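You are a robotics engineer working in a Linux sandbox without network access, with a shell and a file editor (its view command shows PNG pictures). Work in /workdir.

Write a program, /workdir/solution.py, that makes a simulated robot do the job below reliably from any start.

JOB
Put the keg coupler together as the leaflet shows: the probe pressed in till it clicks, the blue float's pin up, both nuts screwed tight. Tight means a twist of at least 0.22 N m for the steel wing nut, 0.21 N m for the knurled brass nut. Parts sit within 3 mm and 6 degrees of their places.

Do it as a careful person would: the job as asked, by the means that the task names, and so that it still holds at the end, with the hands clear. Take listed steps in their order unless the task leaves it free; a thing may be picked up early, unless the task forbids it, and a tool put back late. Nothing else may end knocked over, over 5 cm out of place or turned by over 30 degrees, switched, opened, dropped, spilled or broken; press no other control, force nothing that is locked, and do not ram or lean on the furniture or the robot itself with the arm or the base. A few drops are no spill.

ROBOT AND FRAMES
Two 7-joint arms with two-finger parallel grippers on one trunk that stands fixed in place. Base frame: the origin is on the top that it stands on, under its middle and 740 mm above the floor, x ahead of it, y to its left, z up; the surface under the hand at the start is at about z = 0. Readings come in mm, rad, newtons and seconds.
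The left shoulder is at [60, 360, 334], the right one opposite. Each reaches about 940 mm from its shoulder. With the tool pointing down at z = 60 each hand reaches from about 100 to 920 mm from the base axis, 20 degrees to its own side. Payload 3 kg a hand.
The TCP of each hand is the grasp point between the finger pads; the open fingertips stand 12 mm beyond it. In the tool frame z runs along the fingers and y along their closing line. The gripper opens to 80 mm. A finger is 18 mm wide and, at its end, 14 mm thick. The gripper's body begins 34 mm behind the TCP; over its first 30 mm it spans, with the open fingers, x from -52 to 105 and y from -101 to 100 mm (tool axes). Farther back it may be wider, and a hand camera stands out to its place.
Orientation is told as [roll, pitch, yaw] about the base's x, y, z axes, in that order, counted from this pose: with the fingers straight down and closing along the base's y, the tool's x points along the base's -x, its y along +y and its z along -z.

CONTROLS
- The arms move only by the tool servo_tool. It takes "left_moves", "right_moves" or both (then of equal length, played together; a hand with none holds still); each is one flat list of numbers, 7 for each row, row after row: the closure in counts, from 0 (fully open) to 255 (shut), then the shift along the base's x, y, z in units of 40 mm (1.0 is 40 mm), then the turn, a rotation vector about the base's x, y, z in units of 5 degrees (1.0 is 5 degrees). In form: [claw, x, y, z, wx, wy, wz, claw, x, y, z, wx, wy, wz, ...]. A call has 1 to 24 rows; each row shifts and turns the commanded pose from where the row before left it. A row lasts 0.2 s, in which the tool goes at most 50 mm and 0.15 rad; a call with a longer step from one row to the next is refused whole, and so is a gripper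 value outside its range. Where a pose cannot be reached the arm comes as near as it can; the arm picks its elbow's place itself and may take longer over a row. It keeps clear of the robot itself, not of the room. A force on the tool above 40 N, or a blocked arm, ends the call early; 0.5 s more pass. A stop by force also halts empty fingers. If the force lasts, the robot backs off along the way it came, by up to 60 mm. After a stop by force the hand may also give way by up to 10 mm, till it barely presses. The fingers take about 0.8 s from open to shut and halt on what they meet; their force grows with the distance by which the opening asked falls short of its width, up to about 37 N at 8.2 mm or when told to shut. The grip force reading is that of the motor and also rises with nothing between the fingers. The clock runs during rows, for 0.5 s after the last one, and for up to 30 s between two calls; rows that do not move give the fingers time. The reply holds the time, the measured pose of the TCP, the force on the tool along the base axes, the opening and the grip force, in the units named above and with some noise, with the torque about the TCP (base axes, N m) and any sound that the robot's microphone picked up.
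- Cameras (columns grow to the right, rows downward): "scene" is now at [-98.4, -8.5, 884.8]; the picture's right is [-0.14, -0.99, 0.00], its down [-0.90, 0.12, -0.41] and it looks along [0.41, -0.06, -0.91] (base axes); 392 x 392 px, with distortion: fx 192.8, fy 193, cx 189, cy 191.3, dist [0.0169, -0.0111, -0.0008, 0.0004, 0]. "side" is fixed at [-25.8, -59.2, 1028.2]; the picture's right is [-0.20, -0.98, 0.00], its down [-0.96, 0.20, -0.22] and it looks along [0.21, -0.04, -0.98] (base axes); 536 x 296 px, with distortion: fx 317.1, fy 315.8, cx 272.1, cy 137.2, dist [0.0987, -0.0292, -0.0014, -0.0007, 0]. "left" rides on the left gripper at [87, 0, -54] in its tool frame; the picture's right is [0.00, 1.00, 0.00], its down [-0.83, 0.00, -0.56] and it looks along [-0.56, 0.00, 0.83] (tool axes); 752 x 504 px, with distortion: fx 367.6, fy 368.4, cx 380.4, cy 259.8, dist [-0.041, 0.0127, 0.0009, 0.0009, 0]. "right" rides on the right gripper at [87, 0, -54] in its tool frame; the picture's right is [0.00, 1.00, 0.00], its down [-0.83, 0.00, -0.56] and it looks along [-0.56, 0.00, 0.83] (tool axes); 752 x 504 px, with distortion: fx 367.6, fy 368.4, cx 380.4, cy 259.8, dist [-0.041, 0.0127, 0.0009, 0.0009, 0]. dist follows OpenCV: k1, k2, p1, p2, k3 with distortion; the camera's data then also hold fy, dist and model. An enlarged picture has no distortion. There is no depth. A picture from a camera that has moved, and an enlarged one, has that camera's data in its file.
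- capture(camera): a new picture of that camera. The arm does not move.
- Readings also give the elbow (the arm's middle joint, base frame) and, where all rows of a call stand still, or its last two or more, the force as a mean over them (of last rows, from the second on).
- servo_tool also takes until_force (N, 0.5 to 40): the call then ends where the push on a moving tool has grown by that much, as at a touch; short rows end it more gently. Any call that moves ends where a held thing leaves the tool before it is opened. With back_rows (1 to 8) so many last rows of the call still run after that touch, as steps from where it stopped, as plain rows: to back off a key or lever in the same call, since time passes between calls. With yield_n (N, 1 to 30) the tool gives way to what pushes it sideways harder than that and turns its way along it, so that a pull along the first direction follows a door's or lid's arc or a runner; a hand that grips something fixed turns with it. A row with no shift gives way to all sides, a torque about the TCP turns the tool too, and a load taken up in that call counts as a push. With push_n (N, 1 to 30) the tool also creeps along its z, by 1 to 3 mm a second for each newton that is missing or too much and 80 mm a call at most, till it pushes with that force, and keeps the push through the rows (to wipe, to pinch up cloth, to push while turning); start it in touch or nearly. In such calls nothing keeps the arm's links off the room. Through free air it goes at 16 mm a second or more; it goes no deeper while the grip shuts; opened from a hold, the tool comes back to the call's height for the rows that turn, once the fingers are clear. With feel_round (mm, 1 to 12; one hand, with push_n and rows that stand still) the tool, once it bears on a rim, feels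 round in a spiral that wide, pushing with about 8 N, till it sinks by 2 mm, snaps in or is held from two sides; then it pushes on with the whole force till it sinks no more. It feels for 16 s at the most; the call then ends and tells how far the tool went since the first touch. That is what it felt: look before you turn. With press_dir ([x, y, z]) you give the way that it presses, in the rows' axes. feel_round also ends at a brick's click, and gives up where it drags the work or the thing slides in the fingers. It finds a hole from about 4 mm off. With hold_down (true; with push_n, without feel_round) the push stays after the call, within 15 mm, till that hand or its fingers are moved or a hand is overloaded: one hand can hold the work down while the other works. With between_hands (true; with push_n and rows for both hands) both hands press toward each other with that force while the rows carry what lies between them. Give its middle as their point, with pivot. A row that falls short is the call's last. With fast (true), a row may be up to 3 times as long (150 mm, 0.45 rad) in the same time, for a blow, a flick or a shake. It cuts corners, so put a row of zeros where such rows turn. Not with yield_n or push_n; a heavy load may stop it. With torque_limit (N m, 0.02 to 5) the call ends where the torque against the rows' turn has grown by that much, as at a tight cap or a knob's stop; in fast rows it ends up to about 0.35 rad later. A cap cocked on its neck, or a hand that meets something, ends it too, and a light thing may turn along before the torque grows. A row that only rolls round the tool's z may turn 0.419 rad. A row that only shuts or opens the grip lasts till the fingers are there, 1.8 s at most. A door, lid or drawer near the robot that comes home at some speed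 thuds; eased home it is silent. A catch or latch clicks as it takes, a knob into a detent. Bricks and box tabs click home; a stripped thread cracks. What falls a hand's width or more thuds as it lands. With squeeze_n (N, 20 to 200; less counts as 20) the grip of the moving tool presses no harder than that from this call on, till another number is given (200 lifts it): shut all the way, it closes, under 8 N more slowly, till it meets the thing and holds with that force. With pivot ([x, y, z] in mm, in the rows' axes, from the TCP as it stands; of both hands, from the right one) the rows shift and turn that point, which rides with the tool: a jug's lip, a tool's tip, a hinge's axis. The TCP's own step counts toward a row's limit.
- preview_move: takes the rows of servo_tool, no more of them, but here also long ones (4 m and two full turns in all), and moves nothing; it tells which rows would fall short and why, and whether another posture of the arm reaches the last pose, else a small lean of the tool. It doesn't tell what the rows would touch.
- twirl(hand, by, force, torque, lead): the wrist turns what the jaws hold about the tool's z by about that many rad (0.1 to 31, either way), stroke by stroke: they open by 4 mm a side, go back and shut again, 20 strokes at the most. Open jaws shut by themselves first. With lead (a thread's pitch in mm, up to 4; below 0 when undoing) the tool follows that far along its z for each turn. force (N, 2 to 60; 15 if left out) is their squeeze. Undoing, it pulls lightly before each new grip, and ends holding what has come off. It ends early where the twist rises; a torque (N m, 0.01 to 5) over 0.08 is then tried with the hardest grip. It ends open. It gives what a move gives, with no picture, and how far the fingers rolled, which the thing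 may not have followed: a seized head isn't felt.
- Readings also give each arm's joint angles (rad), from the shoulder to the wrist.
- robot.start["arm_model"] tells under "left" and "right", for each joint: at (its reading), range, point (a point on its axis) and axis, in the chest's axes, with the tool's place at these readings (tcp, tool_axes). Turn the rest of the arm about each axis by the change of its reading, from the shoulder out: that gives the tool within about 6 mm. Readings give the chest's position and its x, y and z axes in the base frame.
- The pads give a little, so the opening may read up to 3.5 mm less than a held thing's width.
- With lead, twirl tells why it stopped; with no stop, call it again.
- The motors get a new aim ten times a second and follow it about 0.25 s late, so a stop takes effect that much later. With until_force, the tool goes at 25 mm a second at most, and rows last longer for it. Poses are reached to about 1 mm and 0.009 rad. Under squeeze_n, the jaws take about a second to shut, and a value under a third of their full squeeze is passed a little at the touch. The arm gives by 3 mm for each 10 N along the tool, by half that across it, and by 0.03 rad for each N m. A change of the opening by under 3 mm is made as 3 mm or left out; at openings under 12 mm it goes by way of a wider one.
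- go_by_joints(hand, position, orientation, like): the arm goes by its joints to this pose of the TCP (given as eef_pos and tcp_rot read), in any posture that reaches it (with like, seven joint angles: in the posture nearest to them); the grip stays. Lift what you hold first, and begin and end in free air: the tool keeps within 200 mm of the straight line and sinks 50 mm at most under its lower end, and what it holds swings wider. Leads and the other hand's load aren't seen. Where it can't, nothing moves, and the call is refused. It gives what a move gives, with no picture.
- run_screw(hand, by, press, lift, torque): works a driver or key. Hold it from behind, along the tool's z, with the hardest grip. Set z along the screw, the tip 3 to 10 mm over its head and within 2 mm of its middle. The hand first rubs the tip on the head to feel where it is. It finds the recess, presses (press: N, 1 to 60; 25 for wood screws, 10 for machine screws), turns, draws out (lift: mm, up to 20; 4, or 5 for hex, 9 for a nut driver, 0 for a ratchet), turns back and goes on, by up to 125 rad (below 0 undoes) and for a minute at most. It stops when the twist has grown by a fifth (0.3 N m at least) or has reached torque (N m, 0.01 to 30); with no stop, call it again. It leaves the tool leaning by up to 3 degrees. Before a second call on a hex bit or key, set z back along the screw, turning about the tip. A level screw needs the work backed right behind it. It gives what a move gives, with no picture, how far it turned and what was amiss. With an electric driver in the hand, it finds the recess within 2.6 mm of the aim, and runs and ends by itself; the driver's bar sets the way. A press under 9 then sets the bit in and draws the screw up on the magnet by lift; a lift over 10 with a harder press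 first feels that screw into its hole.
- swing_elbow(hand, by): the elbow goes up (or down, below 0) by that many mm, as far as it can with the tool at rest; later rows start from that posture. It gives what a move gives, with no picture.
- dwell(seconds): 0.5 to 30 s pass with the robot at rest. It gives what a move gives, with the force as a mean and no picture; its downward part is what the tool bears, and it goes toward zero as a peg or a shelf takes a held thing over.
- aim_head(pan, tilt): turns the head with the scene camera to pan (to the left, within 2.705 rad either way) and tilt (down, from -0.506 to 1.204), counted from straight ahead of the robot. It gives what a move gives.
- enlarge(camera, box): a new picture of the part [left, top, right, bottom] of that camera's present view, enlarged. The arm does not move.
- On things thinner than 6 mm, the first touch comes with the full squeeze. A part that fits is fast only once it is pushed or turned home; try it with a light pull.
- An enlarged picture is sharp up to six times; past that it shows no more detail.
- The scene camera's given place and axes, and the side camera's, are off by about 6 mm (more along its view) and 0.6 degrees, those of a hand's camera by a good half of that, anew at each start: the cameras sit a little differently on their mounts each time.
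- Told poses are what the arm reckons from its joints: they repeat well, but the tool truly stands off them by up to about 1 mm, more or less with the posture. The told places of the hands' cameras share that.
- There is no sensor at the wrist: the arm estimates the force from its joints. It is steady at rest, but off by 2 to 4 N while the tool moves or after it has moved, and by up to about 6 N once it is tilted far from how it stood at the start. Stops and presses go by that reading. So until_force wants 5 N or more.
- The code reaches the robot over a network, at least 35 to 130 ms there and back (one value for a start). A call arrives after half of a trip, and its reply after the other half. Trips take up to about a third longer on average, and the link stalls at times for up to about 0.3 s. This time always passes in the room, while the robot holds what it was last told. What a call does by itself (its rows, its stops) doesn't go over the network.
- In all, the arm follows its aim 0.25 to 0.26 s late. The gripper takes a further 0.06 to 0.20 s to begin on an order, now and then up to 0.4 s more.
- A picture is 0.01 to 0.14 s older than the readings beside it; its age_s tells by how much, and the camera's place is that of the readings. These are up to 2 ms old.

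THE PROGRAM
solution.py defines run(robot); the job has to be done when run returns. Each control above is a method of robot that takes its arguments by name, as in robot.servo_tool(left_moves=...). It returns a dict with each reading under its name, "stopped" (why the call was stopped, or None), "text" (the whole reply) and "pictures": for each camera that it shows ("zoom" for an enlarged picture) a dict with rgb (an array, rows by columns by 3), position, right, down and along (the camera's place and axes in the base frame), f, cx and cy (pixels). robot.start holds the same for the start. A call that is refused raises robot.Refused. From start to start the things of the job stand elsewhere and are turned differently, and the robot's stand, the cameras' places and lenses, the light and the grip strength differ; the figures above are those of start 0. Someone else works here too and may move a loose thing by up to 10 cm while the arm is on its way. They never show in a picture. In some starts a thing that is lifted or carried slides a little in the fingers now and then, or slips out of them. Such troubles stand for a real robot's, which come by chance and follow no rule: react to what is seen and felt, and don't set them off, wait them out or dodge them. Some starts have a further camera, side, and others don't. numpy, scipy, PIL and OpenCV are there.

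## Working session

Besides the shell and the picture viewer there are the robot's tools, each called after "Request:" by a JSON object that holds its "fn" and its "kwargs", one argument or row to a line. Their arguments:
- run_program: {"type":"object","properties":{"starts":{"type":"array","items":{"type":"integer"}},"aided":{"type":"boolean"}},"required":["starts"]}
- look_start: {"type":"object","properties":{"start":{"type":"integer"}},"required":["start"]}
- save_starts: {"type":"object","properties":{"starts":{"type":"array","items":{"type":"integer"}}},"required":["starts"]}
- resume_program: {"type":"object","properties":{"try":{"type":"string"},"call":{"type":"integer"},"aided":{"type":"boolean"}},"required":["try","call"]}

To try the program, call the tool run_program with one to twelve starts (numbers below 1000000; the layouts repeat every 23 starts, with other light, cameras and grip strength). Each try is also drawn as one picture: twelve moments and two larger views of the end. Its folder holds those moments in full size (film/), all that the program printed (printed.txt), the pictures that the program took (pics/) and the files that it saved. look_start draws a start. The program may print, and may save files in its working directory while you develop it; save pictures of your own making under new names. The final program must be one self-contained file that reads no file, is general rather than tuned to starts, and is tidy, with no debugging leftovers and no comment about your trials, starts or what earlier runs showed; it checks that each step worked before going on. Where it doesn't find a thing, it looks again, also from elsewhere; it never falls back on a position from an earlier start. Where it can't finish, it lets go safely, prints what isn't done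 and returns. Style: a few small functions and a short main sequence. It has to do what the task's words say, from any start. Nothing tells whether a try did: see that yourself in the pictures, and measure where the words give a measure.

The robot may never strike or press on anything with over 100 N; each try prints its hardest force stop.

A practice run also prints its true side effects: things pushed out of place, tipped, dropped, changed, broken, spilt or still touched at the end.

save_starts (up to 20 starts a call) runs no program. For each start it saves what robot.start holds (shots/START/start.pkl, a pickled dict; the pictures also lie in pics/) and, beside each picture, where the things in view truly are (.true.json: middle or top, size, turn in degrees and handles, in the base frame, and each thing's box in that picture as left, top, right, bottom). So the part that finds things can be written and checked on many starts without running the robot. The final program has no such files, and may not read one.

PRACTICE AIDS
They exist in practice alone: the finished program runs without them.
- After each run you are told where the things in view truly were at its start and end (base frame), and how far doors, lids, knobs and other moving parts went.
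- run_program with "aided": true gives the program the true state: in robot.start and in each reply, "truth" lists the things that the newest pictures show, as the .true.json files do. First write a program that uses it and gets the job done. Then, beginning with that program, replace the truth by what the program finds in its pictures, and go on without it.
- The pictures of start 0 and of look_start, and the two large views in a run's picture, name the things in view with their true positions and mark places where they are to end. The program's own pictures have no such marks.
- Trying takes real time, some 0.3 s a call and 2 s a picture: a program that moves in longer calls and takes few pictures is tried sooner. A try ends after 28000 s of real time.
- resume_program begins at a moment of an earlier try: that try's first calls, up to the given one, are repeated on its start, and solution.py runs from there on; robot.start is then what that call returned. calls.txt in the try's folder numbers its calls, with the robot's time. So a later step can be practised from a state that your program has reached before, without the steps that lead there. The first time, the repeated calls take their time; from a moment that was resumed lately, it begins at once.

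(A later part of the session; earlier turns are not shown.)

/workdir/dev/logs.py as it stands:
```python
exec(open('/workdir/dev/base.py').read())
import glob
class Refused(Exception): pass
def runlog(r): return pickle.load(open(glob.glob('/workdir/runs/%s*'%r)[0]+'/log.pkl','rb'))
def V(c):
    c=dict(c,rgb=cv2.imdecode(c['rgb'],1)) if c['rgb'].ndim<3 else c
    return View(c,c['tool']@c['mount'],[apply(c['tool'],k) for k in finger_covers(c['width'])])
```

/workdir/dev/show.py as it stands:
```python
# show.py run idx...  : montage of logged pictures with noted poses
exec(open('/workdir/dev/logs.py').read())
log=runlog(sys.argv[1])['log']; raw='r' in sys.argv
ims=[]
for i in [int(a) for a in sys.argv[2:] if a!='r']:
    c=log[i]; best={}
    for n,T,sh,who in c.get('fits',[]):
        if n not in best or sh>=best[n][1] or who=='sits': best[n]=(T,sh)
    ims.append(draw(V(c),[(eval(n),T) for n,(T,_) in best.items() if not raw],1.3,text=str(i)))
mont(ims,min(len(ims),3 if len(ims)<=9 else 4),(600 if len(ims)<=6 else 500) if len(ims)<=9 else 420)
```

```bash
cd /workdir/runs; for s in 1 2 4 11; do grep END 027_start$s/notes.txt; ls -l --time-style=full-iso 027_start$s/notes.txt 027_start$s/film.png | awk '{print $7}'; done; cut -c1-210 027_start1/notes.txt | grep -v find_part; cut -c1-200 027_start1/moves.txt | tail -32
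```

```text
[22 c89] END real 187.04 cpu 50.85 robot 144.0 {'servo_tool': [45.0, 47.0], 'go_by_joints': [22.0, 28.0], 'capture': [4.0, 4.0], 'enlarge': [18.0, 29.0]}
00:00:00.000000000
21:48:58.005798760
[56 c266] END real 499.14 cpu 104.96 robot 462.8 {'servo_tool': [160.0, 234.0], 'go_by_joints': [50.0, 70.0], 'capture': [4.0, 4.0], 'enlarge': [52.0, 57.0]}
00:00:00.000000000
21:54:08.657784809
[107 c794] END real 1453.61 cpu 171.04 robot 1351.4 {'servo_tool': [596.0, 1013.0], 'go_by_joints': [91.0, 111.0], 'capture': [8.0, 8.0], 'enlarge': [99.0, 123.0]}
00:00:00.000000000
22:10:04.513741882
[125 c421] END real 834.9 cpu 270.59 robot 721.9 {'servo_tool': [195.0, 225.0], 'go_by_joints': [101.0, 132.0], 'capture': [20.0, 17.0], 'enlarge': [105.0, 170.0]}
00:00:00.000000000
21:59:46.061769656
[0 c0] STEP prepare t 0
[0 c6] STEP mount PROBE t 7.5
[18 c39] find_sockets loc PORT [ 330.1 -109.9    0.7][0. 0. 1.] d[-0.4  0.3  1.3] v2 0.59 p0.91 
[20 c46] find_sockets loc BORE [329.9 -49.9   0.5][0. 0. 1.] d[-0.5  0.2  1.1] v2 0.57 p0.82 
[20 c46] plan take R 13.67 [172.  270.   17.8][-0.6  -0.23 -0.77] w 51.0 t -30.0
[22 c58] take loc PROBE [124.3 213.3  10.2][0.64 0.77 0.07] d[ 0.5  0.1 -0.6] v2 0.58 p0.86 err[0.  0.6 0.1] tilt86
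[22 c61] TROUBLE something is in the way of the fingers
[22 c61] RETRY mount PROBE t 99.0
[22 c65] REFUSED go_by_joints travel<go<survey it found no way there; nothing moved
[22 c65] RETRY mount PROBE t 103.9
[22 c70] TROUBLE no free way for the right arm
[22 c70] RETRY mount PROBE t 110.7
[22 c75] TROUBLE no free way for the right arm
[22 c75] RETRY mount PROBE t 120.9
[22 c78] REFUSED go_by_joints travel<go<survey it found no way there; nothing moved
[22 c78] RETRY mount PROBE t 129.0
[22 c81] REFUSED go_by_joints travel<go<survey it found no way there; nothing moved
[22 c81] STEP finish t 131.9
[22 c89] END real 187.04 cpu 50.85 robot 144.0 {'servo_tool': [45.0, 47.0], 'go_by_joints': [22.0, 28.0], 'capture': [4.0, 4.0], 'enlarge': [18.0, 29.0]}
c58 95 r1.8 examine<take<mount r [205.1, 282.5, 59.7] w51.0 F[0.9, 2.3, -0.9] Mz0.17 
c59 97 r2.3 take<mount<attempt r [187.8, 275.2, 37.3] w51.0 F[-1.0, 1.2, -1.3] Mz0.1 
c60 98 r1.1 take<mount<attempt r [182.8, 274.6, 31.2] w51.0 F[-0.2, 1.3, -1.4] Mz0.19 
c61 99 r0.5 take<mount<attempt r [182.9, 274.6, 31.3] w51.0 F[-0.2, 1.2, -1.4] Mz0.17 
c62 100 r0.5 recover<attempt<run l [260.1, 360.1, 459.8] w49.9 F[-1.3, 2.8, -0.5] Mz0.21 
c63 101 r0.5 recover<attempt<run r [182.9, 274.6, 31.3] w51.0 F[-0.2, 1.3, -1.5] Mz0.17 
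c64 102 r0.9 withdraw<recover<attempt r [204.8, 282.0, 60.1] w51.0 F[-0.4, 2.8, 0.0] Mz0.22 
c65 104 r0.8 open<survey<mount l [260.1, 360.1, 459.8] w80.0 F[-1.3, 2.8, -0.6] Mz0.21 
c66 105 r0.5 recover<attempt<run l [260.1, 360.1, 459.8] w80.0 F[-1.3, 2.8, -0.6] Mz0.21 
c67 106 r0.5 recover<attempt<run r [204.6, 282.0, 60.0] w51.0 F[-0.4, 2.8, 0.0] Mz0.23 
c68 107 r0.6 open<survey<mount l [260.1, 360.1, 459.8] w80.0 F[-1.2, 2.8, -0.6] Mz0.21 
c69 109 r1.4 travel<go<survey l [330.2, 230.0, 369.8] w80.0 F[0.4, 0.8, -0.8] Mz0.16 
c70 111 r1.0 open<survey<mount r [204.7, 281.9, 60.0] w80.0 F[-0.4, 2.8, 0.0] Mz0.23 
c71 117 r3.1 recover<attempt<run l [330.1, 230.1, 369.8] w80.0 F[0.5, 0.7, -0.9] Mz0.16 
c72 118 r0.7 recover<attempt<run r [204.7, 282.0, 60.0] w80.0 F[-0.4, 2.7, 0.0] Mz0.22 
c73 119 r0.6 open<survey<mount l [330.1, 230.1, 369.8] w80.0 F[0.5, 0.6, -0.9] Mz0.17 
c74 120 r0.6 travel<go<survey l [330.1, 249.8, 369.8] w80.0 F[-1.0, 3.1, -0.8] Mz-0.02 
c75 121 r0.6 open<survey<mount r [204.7, 281.9, 60.0] w80.0 F[-0.4, 2.8, 0.0] Mz0.24 
c76 127 r3.8 recover<attempt<run l [330.2, 249.7, 369.7] w80.0 F[-0.9, 3.1, -0.8] Mz-0.02 
c77 128 r1.0 recover<attempt<run r [204.7, 281.9, 60.0] w80.0 F[-0.5, 2.8, -0.1] Mz0.24 
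c78 129 r0.6 open<survey<mount l [330.2, 249.7, 369.7] w80.0 F[-0.9, 3.0, -0.8] Mz-0.01 
c79 130 r0.7 recover<attempt<run l [330.2, 249.7, 369.7] w80.0 F[-0.9, 3.1, -0.8] Mz-0.01 
c80 131 r0.6 recover<attempt<run r [204.7, 281.9, 60.0] w80.0 F[-0.5, 2.8, 0.0] Mz0.23 
c81 132 r0.6 open<survey<mount l [330.2, 249.7, 369.7] w80.0 F[-0.9, 3.1, -0.8] Mz-0.02 
c82 133 r0.6 recover<attempt<run l [330.2, 249.7, 369.7] w80.0 F[-1.0, 3.1, -0.8] Mz-0.01 
c83 134 r0.6 recover<attempt<run r [204.7, 281.9, 60.0] w80.0 F[-0.4, 2.8, 0.0] Mz0.23 
c84 136 r1.9 travel<go<park l [259.9, 359.9, 460.2] w80.0 F[0.1, 1.0, -1.4] Mz0.07 
c85 138 r1.0 travel<go<park r [349.9, 273.0, 179.6] w80.0 F[1.6, 0.9, -1.2] Mz0.2 
c86 139 r1.2 travel<go<park r [352.9, 178.4, 386.5] w80.0 F[0.0, 1.9, 0.0] Mz0.09 
c87 141 r1.0 travel<go<park r [336.0, 26.9, 544.7] w80.0 F[0.1, 2.4, -0.2] Mz0.1 
c88 142 r1.3 travel<go<park r [411.9, -288.5, 507.0] w80.0 F[0.9, 1.0, 1.2] Mz0.32 
c89 144 r1.2 travel<go<park r [259.8, -360.0, 459.8] w80.0 F[-0.4, 1.0, 1.2] Mz0.12 
```

```bash
cd /workdir/runs; cut -c1-190 027_start2/notes.txt | grep -v find_part
```

```text
[0 c0] STEP prepare t 0
[0 c5] STEP mount PROBE t 7.7
[20 c40] find_sockets loc PORT [ 329.8 -110.3    0.7][0. 0. 1.] d[0.3 1.3 0.4] v2 0.67 p0.89 
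[22 c47] find_sockets loc BORE [329.8 -50.3   0.7][0. 0. 1.] d[0.4 1.3 0.4] v2 0.56 p0.79 
[22 c47] plan take L 21.59 [443.4  22.1  14.2][ 0.  0. -1.] w 41.5 t 15.0
[24 c55] take loc PROBE [456.3   7.6  10.6][-0.65  0.75  0.06] d[-0.8  1.4  0.6] v2 0.55 p0.89 err[-0.1 -0.7  0.1] tilt86
[25 c62] grip PROBE L [-20.8  -0.    4.8][ 1.   -0.   -0.07] d[-0.2  0.6 -0.3] bias 0.11 w 18.7 [0.68] err[ 0.4 -0.1  0.9] tilt86
[25 c62] plan lay L 2.65 [401.1 300.   15.7][ 0.  0. -1.] w 32.7 t 0
[25 c67] plan take R 5.02 [349.7 299.8  19.1][ 0.  0. -1.] w 36.0 t 0.0
[27 c79] take loc PROBE [422.2 299.8   9.8][-1.   -0.01  0.06] d[-0.3 -0.4 -1.5] v2 0.5 p0.68 err[ 0.3 -0.6 -0.5] tilt86
[28 c86] grip PROBE R [-73.3  -0.    7.8][ 1.   -0.   -0.06] d[-0.  -0.1 -0.1] bias 0.18 w 21.3 [0.64] err[-0.4 -0.1  0.5] tilt86
[28 c86] plan put R 2.74 [327.5 -48.5 118.1][ 0.76 -0.64 -0.06] w 31.3 t 0
[28 c86] REFUSED go_by_joints travel<go<approach it found no way there; nothing moved
[28 c86] RETRY mount PROBE t 147.0
[28 c88] plan lay R 0.34 [330.5 289.3  18.6][ 0.  0. -1.] w 35.3 t 0
[28 c93] plan take R 4.29 [330.6 289.5  18. ][ 0.  0. -1.] w 36.0 t 0.0
[30 c100] take loc PROBE [399.6 314.3  10.7][-0.94 -0.35  0.05] d[ 0.6 -0.4 -0.1] v2 0.4 p0.67 err[ 0.3 -0.3 -0.1] tilt86
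[31 c107] grip PROBE R [-72.8   0.3   8.9][ 1.   -0.   -0.08] d[ 0.  -0.2  0.1] bias -0.3 w 21.1 [0.61] err[ 0.2 -0.3 -0.4] tilt86
[31 c107] plan put R 2.56 [328.  -48.3 117.8][ 0.64 -0.76 -0.08] w 31.1 t 0
[32 c112] grip PROBE R [-73.    0.1   7.5][ 1.   -0.   -0.06] d[-0.1 -0.1 -0.6] bias -0.3 w 20.9 [0.68] err[-0.3  0.4 -0.8] tilt1
[32 c120] insert PROBE entry 96.0 depth 41.5 off [-0.1  0.1] foot 40.62 calls 8
[34 c133] sits fit PROBE.crown [329.6 -50.4  41.8][ 0. -0.  1.] d[ 0. -0. -0.] v2 0.58 p0.88 err[-0.3 -0.5  0.8] tilt0
[34 c133] STEP press PROBE t 227.2
[34 c135] plan push L 0.02 [329.8 -50.3 140.9][ 0.  0. -1.] w 0 t 0
[34 c140] EVENT push<press<attempt heard: snap
[36 c148] sits fit PROBE.crown [329.9 -50.3  40.7][ 0. -0.  1.] d[ 0. -0. -0.] v2 0.56 p0.88 err[-0.1 -0.5  0.7] tilt0
[36 c148] STEP mount FLOAT t 251.3
[36 c150] plan take L 1.81 [428.8  90.8  21.3][ 0.  0. -1.] w 25.4 t 0.0
[38 c158] take loc FLOAT [428.1  91.6   0.8][0. 0. 1.] d[-0.7  0.8  0.5] v2 0.5 p0.61 err[ 0.1 -0.4  0.8] tilt0
[39 c165] grip FLOAT L [ 0.1 -0.  20.6][-0.01  0.01 -1.  ] d[-0.1 -0.4 -0.1] bias -1.05 w 9.9 [0.37] err[ 0.1 -0.6  1.2] tilt0
[39 c165] plan put L 5.0 [329.8 -50.6 140.1][ 0.01  0.   -1.  ] w 19.9 t 0
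[41 c172] check_base fit PROBE.crown [329.7 -50.3  40.6][ 0. -0.  1.] d[-0.1  0.2 -0.2] v2 0.56 p0.88 err[-0.2 -0.3  0.6] tilt0
[42 c173] grip FLOAT L [-0.   0.  20.7][-0.01  0.   -1.  ] d[-0.1  0.   0.1] bias -1.05 w 9.9 [0.4] err[-0.1 -0.4  1. ] tilt1
[42 c177] insert FLOAT entry 124.55 depth 116.5 off [ 0.4 -0.1] foot 116.02 calls 4
[44 c186] float 0.13
[44 c186] NOT SEATED FLOAT
[44 c186] plan take None inf
[44 c186] TROUBLE there is no room for a hand
[44 c186] RETRY mount FLOAT t 305.3
[46 c195] float 0.15
[46 c195] NOT SEATED FLOAT
[46 c195] plan take None inf
[46 c195] TROUBLE there is no room for a hand
[46 c195] RETRY mount FLOAT t 337.0
[48 c205] float 0.15
[48 c205] STEP mount SEAL t 369.0
[48 c207] plan take R 2.12 [281.6 134.9  39.7][ 0.  0. -1.] w 32.0 t 0.0
[50 c217] take loc SEAL [280.7 135.7  25.1][0. 0. 1.] d[-0.9  0.8 -0.5] v2 0.39 p0.92 err[-0.3 -0.3 -0.4] tilt0
[51 c224] grip SEAL R [-0.1  0.2 13.7][-0.02 -0.06 -1.  ] d[-0.4 -0.1 -0.6] bias 0.41 w 17.6 [0.47] err[-0.5  0.7  0.3] tilt4
[51 c224] plan put R 5.08 [329.6 -49.7 140.2][ 0.01 -0.06 -1.  ] w 27.6 t 0
[53 c230] check_base fit PROBE.crown [329.7 -50.   40.3][-0.  0.  1.] d[-0.2  0.5 -0.2] v2 0.39 p0.72 err[-0.3  0.1  0.3] tilt0
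[54 c231] grip SEAL R [-2.3  0.1  4.1][-0.48  0.02 -0.88] d[-3.3  0.  -9.3] bias 0.41 w 17.6 [0.63] err[ 2.6 -0.3  9.8] tilt2
[54 c231] plan lay R 3.98 [356.  299.9  14.8][ 0.45  0.   -0.89] w 31.6 t 0
[54 c237] plan take R 1.43 [360.  300.1  27.8][ 0.  0. -1.] w 32.0 t 0.0
[56 c244] take loc SEAL [354.4 296.6  13.5][0.04 0.02 1.  ] d[-5.5 -3.5 -0.2] v2 0.14 p0.62 err[-9.5 -3.3 13. ] tilt0
[56 c244] TROUBLE it is not where it was
[56 c244] RETRY mount SEAL t 431.7
[56 c248] REFUSED go_by_joints travel<go<survey it found no way there; nothing moved
[56 c248] RETRY mount SEAL t 437.6
[56 c251] REFUSED go_by_joints travel<go<survey it found no way there; nothing moved
[56 c251] RETRY mount SEAL t 440.9
[56 c254] REFUSED go_by_joints travel<go<survey it found no way there; nothing moved
[56 c254] RETRY mount SEAL t 444.2
[56 c257] REFUSED go_by_joints travel<go<survey it found no way there; nothing moved
[56 c257] RETRY mount SEAL t 447.5
[56 c260] REFUSED go_by_joints travel<go<survey it found no way there; nothing moved
[56 c260] STEP finish t 450.9
[56 c266] END real 499.14 cpu 104.96 robot 462.8 {'servo_tool': [160.0, 234.0], 'go_by_joints': [50.0, 70.0], 'capture': [4.0, 4.0], 'enlarge': [52.0, 57.0]}
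```

```bash
cd /workdir/runs; cut -c1-190 027_start11/notes.txt | grep -v find_part | head -75
```

```text
[0 c0] STEP prepare t 0
[0 c5] STEP mount PROBE t 6.4
[20 c40] find_sockets loc PORT [ 330.3 -110.2    1.1][0. 0. 1.] d[-0.1  1.8  1.4] v2 0.54 p0.87 
[22 c47] find_sockets loc BORE [330.2 -50.3   1. ][0. 0. 1.] d[-0.4  1.7  1.3] v2 0.57 p0.83 
[22 c47] plan take R 13.65 [109.3 118.2  18.5][-0.17  0.01 -0.98] w 51.0 t 30.0
[24 c57] take loc PROBE [ 46.8 157.6  10.4][ 0.84 -0.53  0.08] d[-0.5  0.3  0.1] v2 0.59 p0.86 err[0.2 0.2 0.5] tilt86
[24 c61] EVENT open<take<mount stopped in row 2 (right hand): the held thing left the tool; the commanded pose is now the measured one
[24 c61] TROUBLE stopped in row 2 (right hand): the held thing left the tool; the commanded pose is now the measured one
[24 c61] RETRY mount PROBE t 101.1
[45 c94] plan take R 5.33 [118.4  74.   18.4][-0.12 -0.13 -0.98] w 36.0 t 0.0
[47 c106] take loc PROBE [68.6 20.  10.7][0.67 0.74 0.07] d[-0.8  0.6  0.4] v2 0.59 p0.87 err[-0.4  0.2  0.8] tilt86
[48 c113] grip PROBE R [-70.8  -0.1  19.3][ 0.97 -0.   -0.23] d[-0.6 -0.3  0.1] bias 1.5 w 21.4 [0.56] err[0.5 0.2 1. ] tilt86
[48 c113] plan put R 2.19 [328.3 -48.8 117.9][ 0.75 -0.62 -0.23] w 31.4 t 0
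[49 c118] grip PROBE R [-71.    0.1  19.4][ 0.97 -0.   -0.23] d[-0.2  0.1  0.1] bias 1.5 w 21.4 [0.67] err[-1.1  0.6  0.5] tilt0
[49 c126] insert PROBE entry 96.0 depth 41.5 off [-0.4  0.3] foot 42.02 calls 8
[51 c138] sits fit PROBE.crown [330.2 -49.9  42.3][-0. -0.  1.] d[-0. -0. -0.] v2 0.47 p0.74 err[0.  0.1 1.3] tilt0
[51 c138] STEP press PROBE t 240.8
[51 c140] plan push L 0.03 [330.2 -50.3 141.3][ 0.  0. -1.] w 0 t 0
[51 c145] EVENT push<press<attempt heard: snap
[53 c153] sits fit PROBE.crown [330.6 -50.2  41. ][-0. -0.  1.] d[-0. -0. -0.] v2 0.46 p0.74 err[ 0.4 -0.2  1. ] tilt0
[53 c153] STEP mount FLOAT t 264.2
[53 c155] plan take L 12.05 [221.4  50.4  14.3][-0.07  0.1  -0.99] w 19.27 t 1.75
[55 c163] take loc FLOAT [212.5  63.2   6.1][ 0.52 -0.85  0.01] d[-0.7 -0.6 -1. ] v2 0.47 p0.87 err[ 0.3 -0.8  0.3] tilt90
[56 c170] grip FLOAT L [18.2 -0.3  4.8][-1.    0.01 -0.03] d[ 3.6 -0.1 -2.7] bias -1.5 w 9.9 [0.3] err[-1.5  2.8  4. ] tilt91
[56 c170] plan put L 10.67 [327.  -53.  137.4][ 0.76  0.65 -0.03] w 19.9 t 0
[57 c180] grip FLOAT L [16.2 -0.3  6.8][-1.    0.01 -0.05] d[-2.  -0.   1.8] bias -1.5 w 9.9 [0.3] err[-1.2 -1.  -1.3] tilt3
[57 c184] insert FLOAT entry 125.02 depth 116.0 off [-0.7 -0.5] foot 117.29 calls 4
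[59 c196] float 0.16
[59 c196] STEP mount SEAL t 329.4
[59 c198] plan take R 2.04 [192.  102.9  39.2][ 0.  0. -1.] w 32.0 t 0.0
[61 c209] take loc SEAL [190.9 103.2  25.6][0. 0. 1.] d[-1.1  0.2  0.5] v2 0.44 p0.92 err[-0.1  0.2  0.1] tilt0
[62 c216] grip SEAL R [-0.5  0.4 13.1][-0.01  0.02 -1.  ] d[-0.7 -0.1 -0.9] bias 0.14 w 17.8 [0.25] err[-0.9  1.3 -0. ] tilt9
[62 c216] plan put R 4.41 [330.2 -51.2 140.6][ 0.    0.03 -1.  ] w 27.8 t 0
[64 c223] check_base fit PROBE.crown [330.  -49.5  40.7][-0. -0.  1.] d[-0.5  0.4 -0.4] v2 0.45 p0.74 err[-0.1  0.3  0.7] tilt0
[65 c224] grip SEAL R [-1.3  0.  13.9][-0.02  0.07 -1.  ] d[-0.9 -0.3  0.8] bias 0.14 w 17.8 [0.33] err[ 1.3  1.3 -2.1] tilt8
[65 c228] insert SEAL entry 124.66 depth 124.5 off [ 0.5 -0.1] foot 124.14 calls 4
[67 c237] sits fit SEAL [329.2 -51.2 123.7][0.1  0.16 0.98] d[-0.5  0.5  1.3] v2 0.48 p0.82 err[-0.6  0.2  0.2] tilt10
[67 c237] NOT SEATED SEAL
[67 c237] plan push L 1.94 [329.9 -49.8 145.3][ 0.  0. -1.] w 0 t 0
[69 c255] sits fit SEAL [330.3 -49.9 122.7][ 0.01 -0.03  1.  ] d[-0.   0.   0.1] v2 0.47 p0.81 err[0.3 0.  1.2] tilt0
[69 c255] STEP mount STEEL_TAIL t 411.2
[69 c257] plan take L 1.25 [ 155.  -194.8   55.2][ 0.  0. -1.] w 24.0 t 0.0
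[71 c265] take loc STEEL_TAIL [ 154.  -195.6   22. ][0. 0. 1.] d[-0.9 -0.8 -0.2] v2 0.58 p0.64 err[ 0.  -0.6  1. ] tilt0
[72 c272] grip STEEL_TAIL L [-0.5 -0.1 32.8][-0.  0. -1.] d[ 0.  -0.1  0. ] bias 0.27 w 8.6 [0.45] err[ 0.2 -1.   1.1] tilt0
[72 c272] plan put L 0.2 [330.3 -49.4 158.8][ 0. -0. -1.] w 18.6 t 0
[74 c278] check_base fit SEAL [330.2 -50.  122.6][-0.01 -0.05  1.  ] d[-0.1 -0.1 -0.1] v2 0.48 p0.75 err[ 0.2 -0.1  1.1] tilt0
[75 c279] grip STEEL_TAIL L [-0.4 -0.1 32.5][ 0.01  0.   -1.  ] d[ 0.4 -0.  -0.3] bias 0.27 w 8.6 [0.48] err[0.3 0.3 1.1] tilt1
[75 c283] insert STEEL_TAIL entry 127.62 depth 123.0 off [ 0.3 -0.3] foot 123.87 calls 4
[77 c292] sits fit STEEL_TAIL.crown [330.4 -50.7 123.8][0. 0. 1.] d[ 0. -0.  0.] v2 0.37 p0.30 err[ 0.4 -0.6  1.8] tilt0
[77 c292] STEP mount WING_NUT t 458.8
[77 c294] plan take R 1.63 [335.5 181.1  19. ][ 0.  0. -1.] w 44.0 t 0.0
[79 c306] take loc WING_NUT [334.2 181.4   0.9][0. 0. 1.] d[-1.3  0.3 -0.1] v2 0.54 p0.76 err[-0.8  0.4 -0.3] tilt0
[80 c313] grip WING_NUT R [-0.   0.1 17.7][-0.01 -0.01 -1.  ] d[ 0.1 -0.3  0.1] bias -0.13 w 29.0 [0.41] err[ 0.3 -0.1  0.1] tilt0
[80 c313] plan put R 2.48 [330.3 -50.8 141.7][ 0.01  0.01 -1.  ] w 39.0 t 0
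[80 c314] EVENT travel<go<approach heard: thud | stopped (right hand): the held thing left the tool; the commanded pose is now the measured one
[80 c314] TROUBLE the right arm was stopped on its way
[80 c314] RETRY mount WING_NUT t 490.6
[80 c317] REFUSED go_by_joints travel<go<survey it found no way there; nothing moved
[80 c317] RETRY mount WING_NUT t 493.9
[100 c346] TROUBLE it is not to be seen
[100 c346] RETRY mount WING_NUT t 508.0
[110 c364] plan take R 28.3 [287.7  97.   17.8][ 0.19 -0.75 -0.63] w 37.0 t 0.0
[111 c370] take loc WING_NUT [287.1  93.4  21.1][ 0. -0. -1.] d[-1.9  1.1 -0. ] v1 0.4 p0.96 err[-0.9  0.4  2.4] tilt180
[112 c377] grip WING_NUT R [ 6.2 -0.   1.6][-0.78 -0.    0.62] d[0.1 0.  0.1] bias 0.22 w 29.0 [0.49] err[-0.4  0.3  2. ] tilt179
[112 c377] plan lay R 50.51 [415.6 160.1  29.9][ 0.54  0.   -0.84] w 43.0 t 0
[112 c389] REFUSED go_by_joints travel<go<survey it found no way there; nothing moved
[112 c389] RETRY mount WING_NUT t 647.6
[112 c395] EVENT travel<go<survey stopped (right hand): the force on the tool passed its limit at 40 N (the readings are from after the stop); the commanded pose is now the measured one
[112 c395] TROUBLE the right arm was stopped on its way
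[112 c395] RETRY mount WING_NUT t 655.5
[112 c401] EVENT travel<go<survey heard: thud
[125 c417] TROUBLE it is not to be seen
[125 c417] STEP finish t 666.9
[125 c421] END real 834.9 cpu 270.59 robot 721.9 {'servo_tool': [195.0, 225.0], 'go_by_joints': [101.0, 132.0], 'capture': [20.0, 17.0], 'enlarge': [105.0, 170.0]}
```

```bash
cd /workdir/runs; cut -c1-190 027_start4/notes.txt | grep -v find_part | head -90; grep -h "" 027_start11/moves.txt | sed -n '/^c57 /,/^c64 /p;/^c310 /,/^c317 /p' | cut -c1-220
```

```text
[0 c0] STEP prepare t 0
[0 c5] STEP mount PROBE t 6.2
[23 c43] find_sockets loc PORT [ 379.8 -110.6    0.6][0. 0. 1.] d[0.3 1.7 0.5] v2 0.52 p0.89 
[25 c50] find_sockets loc BORE [379.6 -50.4   1.2][0. 0. 1.] d[0.  1.9 1. ] v2 0.53 p0.85 
[25 c50] TROUBLE it is not to be seen
[25 c50] RETRY mount PROBE t 106.0
[37 c72] plan take L 9.99 [233.3   2.1  18.8][ 0.  0. -1.] w 43.5 t -15.0
[39 c83] take loc PROBE [190.1 -58.1  10.5][0.57 0.82 0.07] d[-1.5 -0.6 -0.6] v2 0.56 p0.82 err[-0.8 -0.8  0.2] tilt86
[40 c90] grip PROBE L [-73.8  -1.1   7.3][ 1.    0.01 -0.06] d[-1.2 -0.4 -0.8] bias 1.5 w 21.4 [0.6] err[0.2 0.4 0.8] tilt86
[40 c90] plan put L 2.44 [378.  -52.4 118.7][ 0.64  0.76 -0.06] w 31.4 t 0
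[41 c96] grip PROBE L [-73.5  -1.    7.3][ 1.    0.01 -0.07] d[ 0.3 -0.  -0.1] bias 1.5 w 21.4 [0.56] err[-1.2 -1.6  0.6] tilt0
[41 c104] insert PROBE entry 96.0 depth 41.5 off [-0.  -0.2] foot 42.33 calls 8
[43 c115] sits fit PROBE.crown [379.8 -50.8  41.9][0. 0. 1.] d[0. 0. 0.] v2 0.5 p0.83 err[-0.2 -0.7  0.9] tilt0
[43 c115] STEP press PROBE t 219.0
[43 c117] plan push L 0.01 [379.6 -50.4 140.9][ 0.  0. -1.] w 0 t 0
[43 c122] EVENT push<press<attempt heard: snap
[45 c130] sits fit PROBE.crown [379.7 -50.8  41. ][-0.  0.  1.] d[-0.  0.  0.] v2 0.49 p0.83 err[-0.4 -0.7  1. ] tilt0
[45 c130] STEP mount FLOAT t 242.3
[45 c132] plan take L 2.87 [484.   55.   21.7][ 0.  0. -1.] w 25.4 t 0.0
[46 c137] take loc FLOAT [484.1  55.5   0.7][0. 0. 1.] d[ 0.   0.5 -0. ] v1 0.38 p0.44 err[ 0.1 -0.5  0.7] tilt0
[47 c144] TROUBLE it is not properly in the fingers
[47 c144] grip FLOAT L [-0.5 -0.1 20.4][-0. -0. -1.] d[0. 0. 0.] bias None w 10.2 [0.24] err[ 0.4 -0.4  1.2] tilt0
[47 c144] RETRY mount FLOAT t 259.8
[47 c146] plan lay L 1.2 [200.1 -40.5  20.9][ 0.  0. -1.] w 24.2 t 0
[47 c154] plan take L 1.98 [199.8 -40.9  21.8][ 0.  0. -1.] w 25.4 t 0.0
[49 c161] take loc FLOAT [199.6 -40.5   0.7][-0.  0.  1.] d[-0.2  0.4 -0. ] v2 0.56 p0.85 err[-0.4 -0.5  0.7] tilt0
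[50 c168] grip FLOAT L [ 0.5  0.2 21.8][-0.02 -0.   -1.  ] d[0.1 0.2 0.2] bias -0.59 w 10.2 [0.52] err[-0.1 -0.6  0.4] tilt1
[50 c168] plan put L 5.02 [379.5 -50.6 140.4][-0.02 -0.   -1.  ] w 20.2 t 0
[52 c175] check_base fit PROBE.crown [379.5 -50.8  40.8][0. 0. 1.] d[ 0.1  0.  -0.2] v2 0.48 p0.84 err[-0.4 -0.7  0.8] tilt0
[53 c176] grip FLOAT L [ 0.1  0.1 22.1][-0.02  0.   -1.  ] d[-0.4 -0.   0.3] bias -0.59 w 10.2 [0.46] err[-0.5 -1.1  0.1] tilt1
[53 c180] insert FLOAT entry 124.77 depth 115.5 off [0.  0.1] foot 114.67 calls 4
[55 c189] float 0.23
[55 c189] STEP mount SEAL t 331.4
[55 c191] plan take R 2.01 [317.1 179.4  41. ][ 0.  0. -1.] w 32.0 t 0.0
[57 c201] take loc SEAL [316.7 180.1  25.3][0. 0. 1.] d[-0.3  0.7 -1.7] v2 0.41 p0.91 err[-0.3  0.1 -0.2] tilt0
[58 c208] grip SEAL R [-1.2  0.1 13. ][-0.02 -0.03 -1.  ] d[-0.7 -0.2 -0.9] bias -0.47 w 17.4 [0.45] err[ 0.2  0.2 -0.3] tilt2
[58 c208] plan put R 4.19 [378.2 -50.9 140.4][ 0.03 -0.02 -1.  ] w 27.4 t 0
[60 c214] check_base fit PROBE.crown [380.  -50.1  40.8][-0. -0.  1.] d[ 0.1  0.5 -0. ] v2 0.47 p0.77 err[-0.2 -0.1  0.8] tilt0
[61 c215] grip SEAL R [-1.3  0.2 13. ][-0.02 -0.03 -1.  ] d[-0.1  0.   0.1] bias -0.47 w 17.4 [0.53] err[ 0.4  0.2 -0.2] tilt1
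[61 c219] insert SEAL entry 124.76 depth 124.5 off [ 1.1 -0. ] foot 124.5 calls 4
[63 c228] sits fit SEAL [380.  -50.3 122.1][ 0.04 -0.01  1.  ] d[ 0.1 -0.   0.1] v2 0.46 p0.72 err[ 0.1 -0.4  0.6] tilt0
[63 c228] STEP mount STEEL_TAIL t 384.8
[63 c230] plan take L 1.75 [ 335.8 -236.7   54.2][ 0.  0. -1.] w 24.0 t 0.0
[65 c241] take loc STEEL_TAIL [ 334.6 -237.4   21.9][0. 0. 1.] d[-1.2 -0.6  0.7] v2 0.57 p0.71 err[-0.4 -0.4  0.9] tilt0
[66 c248] grip STEEL_TAIL L [ 0.6  0.  33.1][-0.  0. -1.] d[0.  0.4 0. ] bias 0.24 w 8.7 [0.44] err[ 0.  -0.9  1.4] tilt0
[66 c248] plan put L 0.27 [379.9 -50.9 159.1][-0. -0. -1.] w 18.7 t 0
[68 c254] check_base fit SEAL [379.8 -50.9 122.4][ 0.02 -0.04  1.  ] d[-0.2 -0.7  0.2] v2 0.48 p0.75 err[-0.1 -1.   0.9] tilt0
[69 c255] grip STEEL_TAIL L [ 0.6  0.1 33.2][-0.  0. -1.] d[-0.1  0.   0.1] bias 0.24 w 8.7 [0.42] err[-0.4 -0.8  1.4] tilt0
[69 c259] insert STEEL_TAIL entry 127.36 depth 123.0 off [ 0.5 -0.3] foot 123.59 calls 4
[71 c269] sits fit STEEL_TAIL.crown [380.4 -50.9 123.5][ 0. -0.  1.] d[ 0. -0.  0.] v2 0.39 p0.34 err[-0.6  0.   1.5] tilt0
[71 c269] STEP mount WING_NUT t 443.0
[71 c271] plan take R 4.37 [318.2  79.6  19.4][ 0.03 -0.17 -0.98] w 44.0 t 0.0
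[73 c282] take loc WING_NUT [318.4  79.1   0.6][0. 0. 1.] d[-0.   0.8 -0.9] v2 0.5 p0.92 err[ 0.4  0.1 -0.6] tilt0
[74 c289] grip WING_NUT R [-1.8  0.1 17.6][ 0.17 -0.   -0.99] d[0.2 0.4 0.3] bias -0.61 w 29.4 [0.45] err[ 0.2 -0.2 -0.3] tilt0
[74 c289] plan put R 1.8 [380.5 -49.8 141.6][-0.01 -0.17 -0.99] w 39.4 t 0
[76 c296] check_base fit STEEL_TAIL.crown [380.4 -50.7 123.3][0. 0. 1.] d[ 0.   0.3 -0.3] v2 0.5 p0.52 err[-0.6  0.3  1.3] tilt0
[77 c297] grip WING_NUT R [-2.1  0.  17.8][ 0.17 -0.   -0.99] d[-0.4 -0.   0.2] bias -0.61 w 29.4 [0.47] err[ 0.4  0.  -1.1] tilt1
[77 c305] insert WING_NUT entry 167.27 depth 121.0 off [-0.3  0.6] foot 121.1 calls 8
[79 c315] sits fit WING_NUT [379.8 -50.1 121.3][0. 0. 1.] d[-0. -0. -0.] v2 0.45 p0.78 err[-0.2 -0.1 -1. ] tilt0
[79 c315] STEP tighten WING_NUT t 515.2
[79 c317] plan tighten R 7.7 [379.6 -50.4 136.5][ 0.  0. -1.] w 76 t 180
[79 c347] EVENT tighten<attempt<run heard: pop
[79 c382] EVENT tighten<attempt<run heard: snap
[79 c386] EVENT tighten<attempt<run heard: pop
[79 c407] EVENT tighten<attempt<run stopped in row 5 (right hand): the held thing left the tool; the commanded pose is now the measured one
[79 c407] TROUBLE stopped in row 5 (right hand): the held thing left the tool; the commanded pose is now the measured one
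[79 c407] RETRY tighten WING_NUT t 698.6
[79 c411] plan tighten L 7.75 [379.6 -50.4 136.5][ 0.  0. -1.] w 76 t 180
[79 c506] EVENT tighten<attempt<run heard: snap
[81 c536] sits fit WING_NUT [379.8 -50.5 116.1][-0.  0.  1.] d[0. 0. 0.] v2 0.39 p0.75 err[-0.2 -0.5 -1.1] tilt0
[81 c536] STEP mount VALVE t 946.4
[81 c538] plan take L 1.87 [ 437.7 -203.9   27.7][ 0.  0. -1.] w 33.0 t 0.0
[83 c548] take loc VALVE [ 436.4 -204.5    1. ][0. 0. 1.] d[-1.3 -0.6 -0.1] v2 0.59 p0.68 err[-0.6 -0.5  1. ] tilt0
[84 c555] grip VALVE L [ 0.1 -0.3 26.6][ 0.    0.02 -1.  ] d[-0.1 -0.6 -0.1] bias -0.28 w 16.4 [0.58] err[-1.  -0.9  0.5] tilt1
[84 c555] plan put L 4.64 [ 379.7 -110.9  105.6][ 0.02  0.02 -1.  ] w 26.4 t 0
[86 c562] check_base fit PORT [ 379.6 -111.3    0.9][-0.    0.01  1.  ] d[-0.4 -0.2  0.9] v2 0.53 p0.90 
[87 c563] grip VALVE L [ 0.1 -0.3 26.6][ 0.    0.02 -1.  ] d[ 0. -0.  0.] bias -0.28 w 16.4 [0.55] err[-1.2 -0.1  0.8] tilt0
[87 c568] insert VALVE entry 90.0 depth 76.0 off [0.1 0.7] foot 76.03 calls 5
[89 c578] sits fit VALVE.crown [ 379.1 -110.5   76.1][0.01 0.   1.  ] d[-0.1  0.1  0.2] v2 0.45 p0.75 err[-0.8 -0.5  1.1] tilt0
[89 c578] STEP mount BRASS_TAIL t 1015.7
[89 c580] plan take L 1.25 [ 313.5 -281.8   48.3][ 0.  0. -1.] w 23.2 t 0.0
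[91 c587] take loc BRASS_TAIL [ 312.  -282.3   21.3][0. 0. 1.] d[-1.5 -0.5  1. ] v2 0.45 p0.48 err[-1.  -0.3  1. ] tilt0
[92 c594] grip BRASS_TAIL L [-0.1 -0.1 27.9][-0.01  0.01 -1.  ] d[-0.1  0.1 -0.1] bias 0.98 w 8.1 [0.39] err[-0.4 -1.4  0.5] tilt0
[92 c594] plan put L 0.53 [ 379.  -110.3  121.9][ 0.01 -0.   -1.  ] w 18.1 t 0
[94 c600] check_base fit VALVE.crown [ 379.3 -110.5   75.8][0. 0. 1.] d[ 0.1  0.  -0.3] v2 0.65 p0.74 err[-0.7 -0.5  0.8] tilt0
[95 c601] grip BRASS_TAIL L [ 0.1 -0.  27.6][ 0.  0. -1.] d[ 0.4  0.  -0.3] bias 0.98 w 8.1 [0.38] err[ 0.2 -0.7  1.2] tilt0
[95 c605] insert BRASS_TAIL entry 95.77 depth 91.0 off [ 0.4 -0.1] foot 91.58 calls 4
[97 c614] sits fit BRASS_TAIL.crown [ 379.7 -110.4   91.5][0. 0. 1.] d[-0.  0. -0.] v2 0.44 p0.44 err[-0.3 -1.3  1.2] tilt0
[97 c614] STEP mount BRASS_NUT t 1065.5
[97 c616] plan take L 1.35 [ 433.1 -275.4   20.9][ 0.  0. -1.] w 45.0 t 0.0
c57 95 r2.0 examine<take<mount r [118.2, 117.0, 72.8] w51.2 F[0.5, 1.2, 1.3] Mz-0.18 
c58 97 r1.2 take<mount<attempt r [113.4, 118.7, 43.1] w51.2 F[0.2, 1.9, 2.0] Mz0.08 
c59 98 r1.1 take<mount<attempt r [110.4, 119.2, 26.8] w51.2 F[0.4, 3.1, 2.3] Mz0.07 
c60 100 r1.0 take<mount<attempt r [108.7, 118.2, 18.3] w51.2 F[0.5, 2.3, 1.4] Mz0.04 
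c61 101 r0.8 open<take<mount r [108.9, 118.5, 18.4] w0.0 F[0.1, 1.4, 1.3] Mz-0.1 stopped in row 2 (right hand): the held thing left the tool; the commanded pose is now the measured one
c62 102 r0.7 recover<attempt<run l [259.9, 360.0, 459.7] w50.2 F[1.0, -1.1, 0.0] Mz-0.05 
c63 103 r0.7 recover<attempt<run r [109.1, 118.4, 18.3] w0.0 F[0.3, 1.3, 1.4] Mz-0.1 
c64 105 r1.3 withdraw<recover<attempt r [118.3, 117.4, 72.6] w0.0 F[1.0, 1.6, -1.2] Mz-0.27 
c310 486 r1.0 open<take<mount r [334.5, 181.3, 18.5] w29.0 F[0.6, 1.3, 0.8] Mz0.08 
c311 487 r0.8 take<mount<attempt r [334.6, 181.4, 23.4] w29.0 F[0.5, 1.2, -1.0] Mz-0.13 
c312 488 r1.0 take<mount<attempt r [334.3, 180.8, 80.0] w29.0 F[0.0, 1.6, -0.3] Mz-0.03 
c314 491 r1.5 travel<go<approach r [347.5, 111.7, 195.9] w0.0 F[0.0, 1.6, 1.5] Mz-0.1 heard: thud | stopped (right hand): the held thing left the tool; the commanded pose is now the measured one
c315 492 r0.5 recover<attempt<run l [260.2, 359.6, 460.2] w49.5 F[-0.3, -0.4, 0.7] Mz0.03 
c316 492 r0.4 recover<attempt<run r [346.5, 111.3, 192.8] w0.0 F[-0.7, 1.8, -0.1] Mz-0.03 
c317 494 r0.6 open<survey<mount l [260.2, 359.7, 460.1] w79.5 F[-0.4, -0.4, 0.8] Mz0.02 
```

```bash
cd /workdir/runs; sed -n '/^c377 /,/^c405 /p' 027_start11/moves.txt | cut -c1-150; grep "find_part" 027_start11/notes.txt | grep WING | cut -c1-150 | tail -22; ls 027_start11/film; cd ../dev; OMP_NUM_THREADS=1 python3 show.py 027_start2 42 43 50 53 46 47 r
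```

```text
[15 c28] find_part loc WING_NUT [335.5 181.   -0.9][0. 0. 1.] d[0.7 0.7 0. ] v1 0.58 p0.92 err[ 0.5  0.  -2.1] tilt0
[35 c84] find_part loc WING_NUT [335.5 181.1   1. ][0. 0. 1.] d[1.3 0.1 0. ] v1 0.61 p0.94 err[ 0.5  0.1 -0.2] tilt0
[85 c331] find_part loc WING_NUT [288.3  91.4  -0.3][0. 0. 1.] d[ 0.3 -1.9  0. ] v1 0.28 p0.85 err[ 0.3 -1.6 -1.6] tilt180
[86 c332] find_part loc WING_NUT [289.7  18.6   8.3][0. 0. 1.] d[2.  0.1 0. ] v1 0.12 p0.92 err[  1.7 -74.4   7. ] tilt180
[87 c333] find_part loc WING_NUT [288.6  92.3  19.8][ 0. -0. -1.] d[ 0.3  1.1 -0. ] v1 0.38 p0.84 err[ 0.6 -0.7  1. ] tilt180
[88 c334] find_part loc WING_NUT [ 285.3 -121.9   24.6][ 0. -0. -1.] d[ 1.3  0.9 -0. ] v1 0.11 p0.90 err[  -2.7 -214.9    5.8] tilt180
[89 c335] find_part loc WING_NUT [304.7 -56.8   8. ][0. 0. 1.] d[-0.4  1.9 -0. ] v1 0.18 p0.84 err[  16.7 -149.8    6.8] tilt180
[90 c336] find_part loc WING_NUT [301.9 -40.6   7.7][0. 0. 1.] d[-1.1  1.9  0. ] v1 0.13 p0.56 err[  13.9 -133.6    6.4] tilt180
[105 c359] find_part loc WING_NUT [289.5  92.1   1. ][0. 0. 1.] d[ 2.5 -0.6  0. ] v1 0.32 p0.90 err[ 1.5 -0.9 -0.2] tilt180
[106 c360] find_part loc WING_NUT [283.6   5.5   7.7][0. 0. 1.] d[ 0.2 -0.2  0. ] v1 0.15 p0.94 err[ -4.4 -87.5   6.5] tilt180
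[107 c361] find_part loc WING_NUT [289.   92.3  21.2][ 0. -0. -1.] d[0.5 0.7 0. ] v1 0.48 p0.92 err[ 1.  -0.7  2.4] tilt180
[117 c409] find_part loc WING_NUT [427.  174.4  -0.7][0. 0. 1.] d[2.  1.2 0. ] v1 0.2 p0.71 err[ 3.  -0.6 -7. ] tilt90
[118 c410] find_part loc WING_NUT [283.7   8.4   8.4][0. 0. 1.] d[-0.5 -1.3 -0. ] v1 0.11 p0.89 err[-140.3 -166.6    2.1] tilt90
[119 c411] find_part loc WING_NUT [426.7 174.4  17.4][ 0.  0. -1.] d[-0.3  1.2  0. ] v1 0.18 p0.76 err[ 2.7 -0.6 -6.3] tilt90
[120 c412] find_part loc WING_NUT [286.   14.   25.2][ 0. -0. -1.] d[ 2.3  1.4 -0. ] v1 0.12 p0.97 err[-138.  -161.     1.5] tilt90
[121 c413] find_part loc WING_NUT [359.6  16.2   7.5][0. 0. 1.] d[0. 0. 0.] v1 0.0 p0.00 err[ -64.4 -158.8    1.3] tilt90
[122 c414] find_part loc WING_NUT [352.5  -9.2   8. ][0. 0. 1.] d[-3.8  2.5  0. ] v1 0.15 p0.74 err[ -71.5 -184.2    1.8] tilt90
00_0s.png
01_33s.png
02_72s.png
03_98s.png
04_124s.png
05_163s.png
06_227s.png
07_285s.png
08_352s.png
09_433s.png
10_628s.png
11_722s.png
```

View /tmp/m.png

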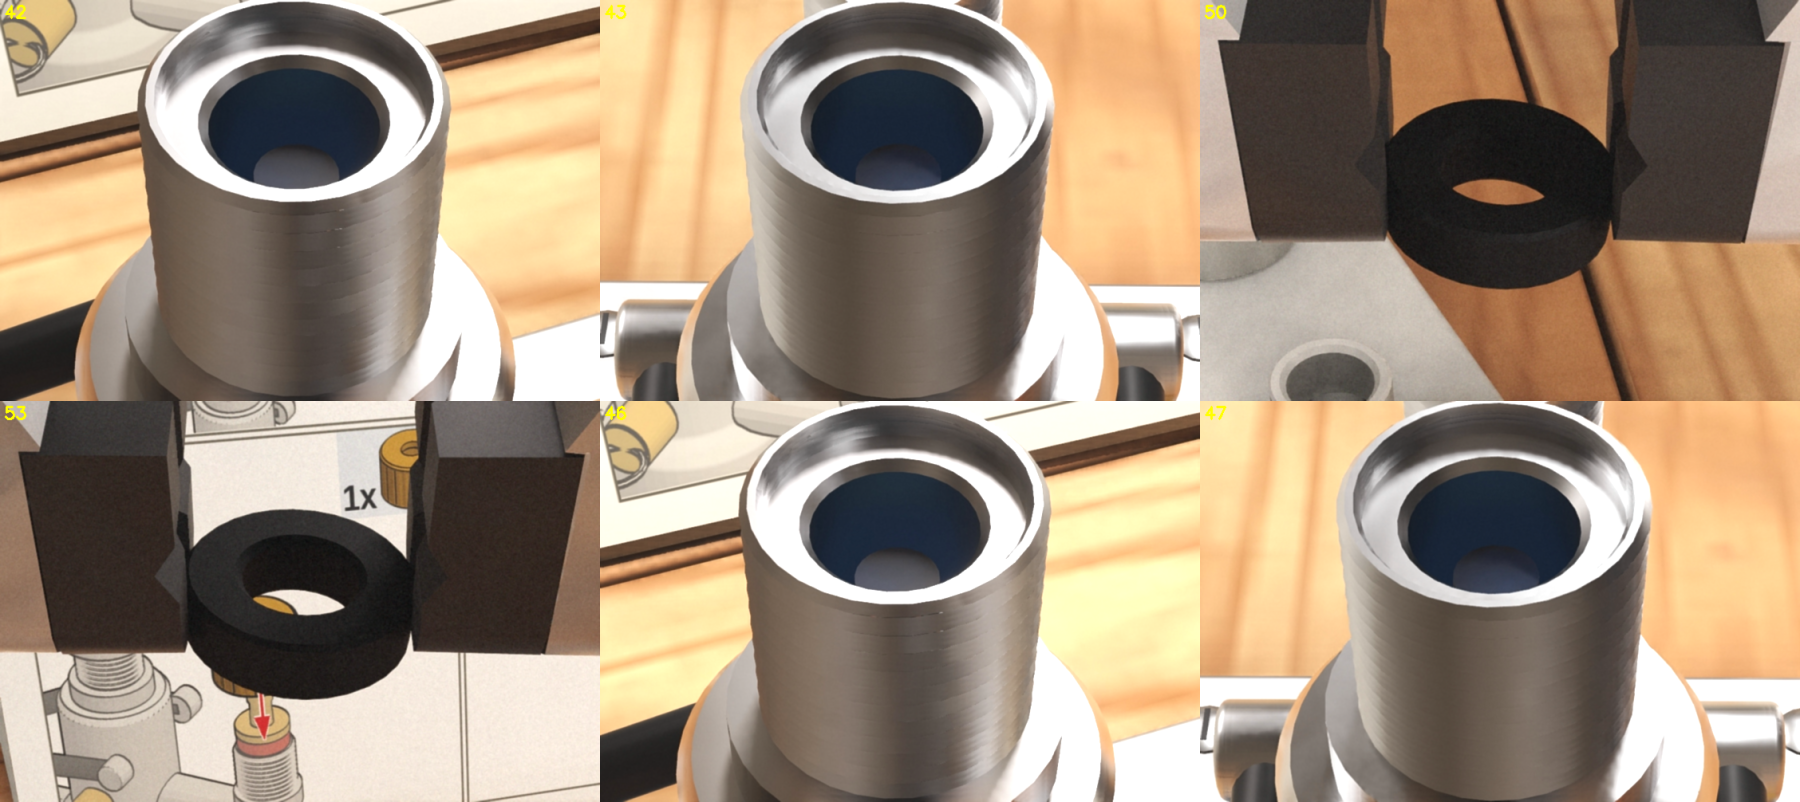

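```bash
cd /workdir/dev; OMP_NUM_THREADS=1 python3 show.py 027_start2 50 53 38; cp /tmp/m.png /tmp/m1.png; OMP_NUM_THREADS=1 python3 show.py 027_start11 55 56 61 64 65 66; cp /tmp/m.png /tmp/m2.png;  OMP_NUM_THREADS=1 python3 show.py 027_start4 45 46 49; python3 -c "
import cv2,numpy as np
ims=[cv2.imread('/tmp/%s.png'%n) for n in ('m1','m2','m')]
cv2.imwrite('/tmp/m.png',cv2.resize(np.vstack(ims),None,fx=0.85,fy=0.85,interpolation=cv2.INTER_AREA))"; grep -c . ../runs/027_start11/moves.txt; awk '{c=substr($1,2)+0} c>=377 && c<=404' ../runs/027_start11/moves.txt | cut -c1-130
```

```text
296
c378 628 r4.7 travel<go<approach r [324.8, 27.7, 247.0] w29.0 F[2.8, 3.6, -0.4] Mz-0.2 
c379 630 r1.8 travel<go<approach r [292.9, -126.7, 386.8] w29.0 F[2.8, 3.7, -0.6] Mz-0.3 
c380 631 r1.4 travel<go<approach r [397.5, 28.0, 257.9] w29.0 F[2.4, 1.7, 2.5] Mz-0.02 
c381 633 r1.5 travel<go<approach r [443.0, 189.6, 135.8] w29.0 F[-0.6, 3.6, 0.3] Mz-0.09 
c382 635 r1.9 travel<go<approach r [415.5, 160.1, 80.3] w29.0 F[-0.8, 1.6, -1.3] Mz-0.15 
c383 636 r0.8 approach<lay<put r [415.6, 160.1, 80.1] w29.0 F[-0.6, 1.1, -1.6] Mz-0.19 
c384 640 r3.5 lay<put<mount r [416.0, 160.5, 30.9] w29.0 F[-0.2, 2.6, 2.3] Mz-0.07 stopped in row 17 (right hand): the force on th
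c385 641 r0.8 open<let_go<lay r [416.0, 160.5, 30.8] w42.9 F[0.0, 2.6, 1.5] Mz-0.07 
c386 643 r1.1 withdraw<let_go<lay r [415.2, 159.1, 80.1] w42.9 F[-0.4, 0.8, 0.1] Mz-0.14 
c387 644 r0.5 open<survey<mount l [259.9, 359.9, 460.0] w79.5 F[0.6, 0.9, 0.6] Mz-0.14 
c388 646 r1.3 travel<go<survey l [330.1, 170.1, 370.0] w79.5 F[-0.3, 1.0, 0.6] Mz-0.1 
c389 648 r0.6 open<survey<mount r [415.2, 159.1, 79.9] w79.9 F[-0.3, 1.0, 0.0] Mz-0.15 
c390 650 r0.5 recover<attempt<run l [330.0, 170.2, 370.0] w79.5 F[-0.3, 1.0, 0.7] Mz-0.09 
c391 650 r0.5 recover<attempt<run r [415.2, 159.1, 79.9] w79.9 F[-0.4, 0.9, 0.0] Mz-0.15 
c392 652 r0.5 open<survey<mount l [330.0, 170.2, 370.0] w79.5 F[-0.3, 1.0, 0.7] Mz-0.09 
c393 652 r0.5 travel<go<survey l [329.8, 139.4, 370.1] w79.5 F[-0.3, 0.6, 0.6] Mz-0.15 
c394 653 r0.4 open<survey<mount r [415.3, 159.0, 79.9] w79.9 F[-0.5, 0.8, 0.1] Mz-0.06 
c395 656 r1.4 travel<go<survey r [438.6, -109.6, 72.0] w79.9 F[0.9, 4.7, 0.2] Mz-0.5 stopped (right hand): the force on the tool p
c396 656 r1.2 recover<attempt<run l [330.1, 140.3, 369.9] w79.5 F[-0.1, -0.1, 0.4] Mz0.03 
c397 657 r1.1 recover<attempt<run r [438.8, -109.3, 71.9] w79.9 F[1.1, 4.0, 0.7] Mz-0.45 
c398 658 r1.0 open<survey<mount l [330.1, 140.3, 369.9] w79.5 F[-0.1, 0.0, 0.4] Mz-0.01 
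c399 659 r1.2 travel<go<survey l [329.5, 230.6, 369.7] w79.5 F[0.3, -0.4, 0.6] Mz-0.03 
c400 660 r1.1 open<survey<mount r [439.0, -109.1, 71.7] w79.9 F[1.1, 3.2, 0.9] Mz-0.26 
c401 662 r1.7 travel<go<survey r [402.7, -138.5, 235.3] w79.9 F[0.9, 0.9, 1.4] Mz0.02 heard: thud
c402 664 r1.3 travel<go<survey r [329.8, -230.4, 369.8] w79.9 F[-0.4, 2.0, 0.0] Mz-0.22 
```

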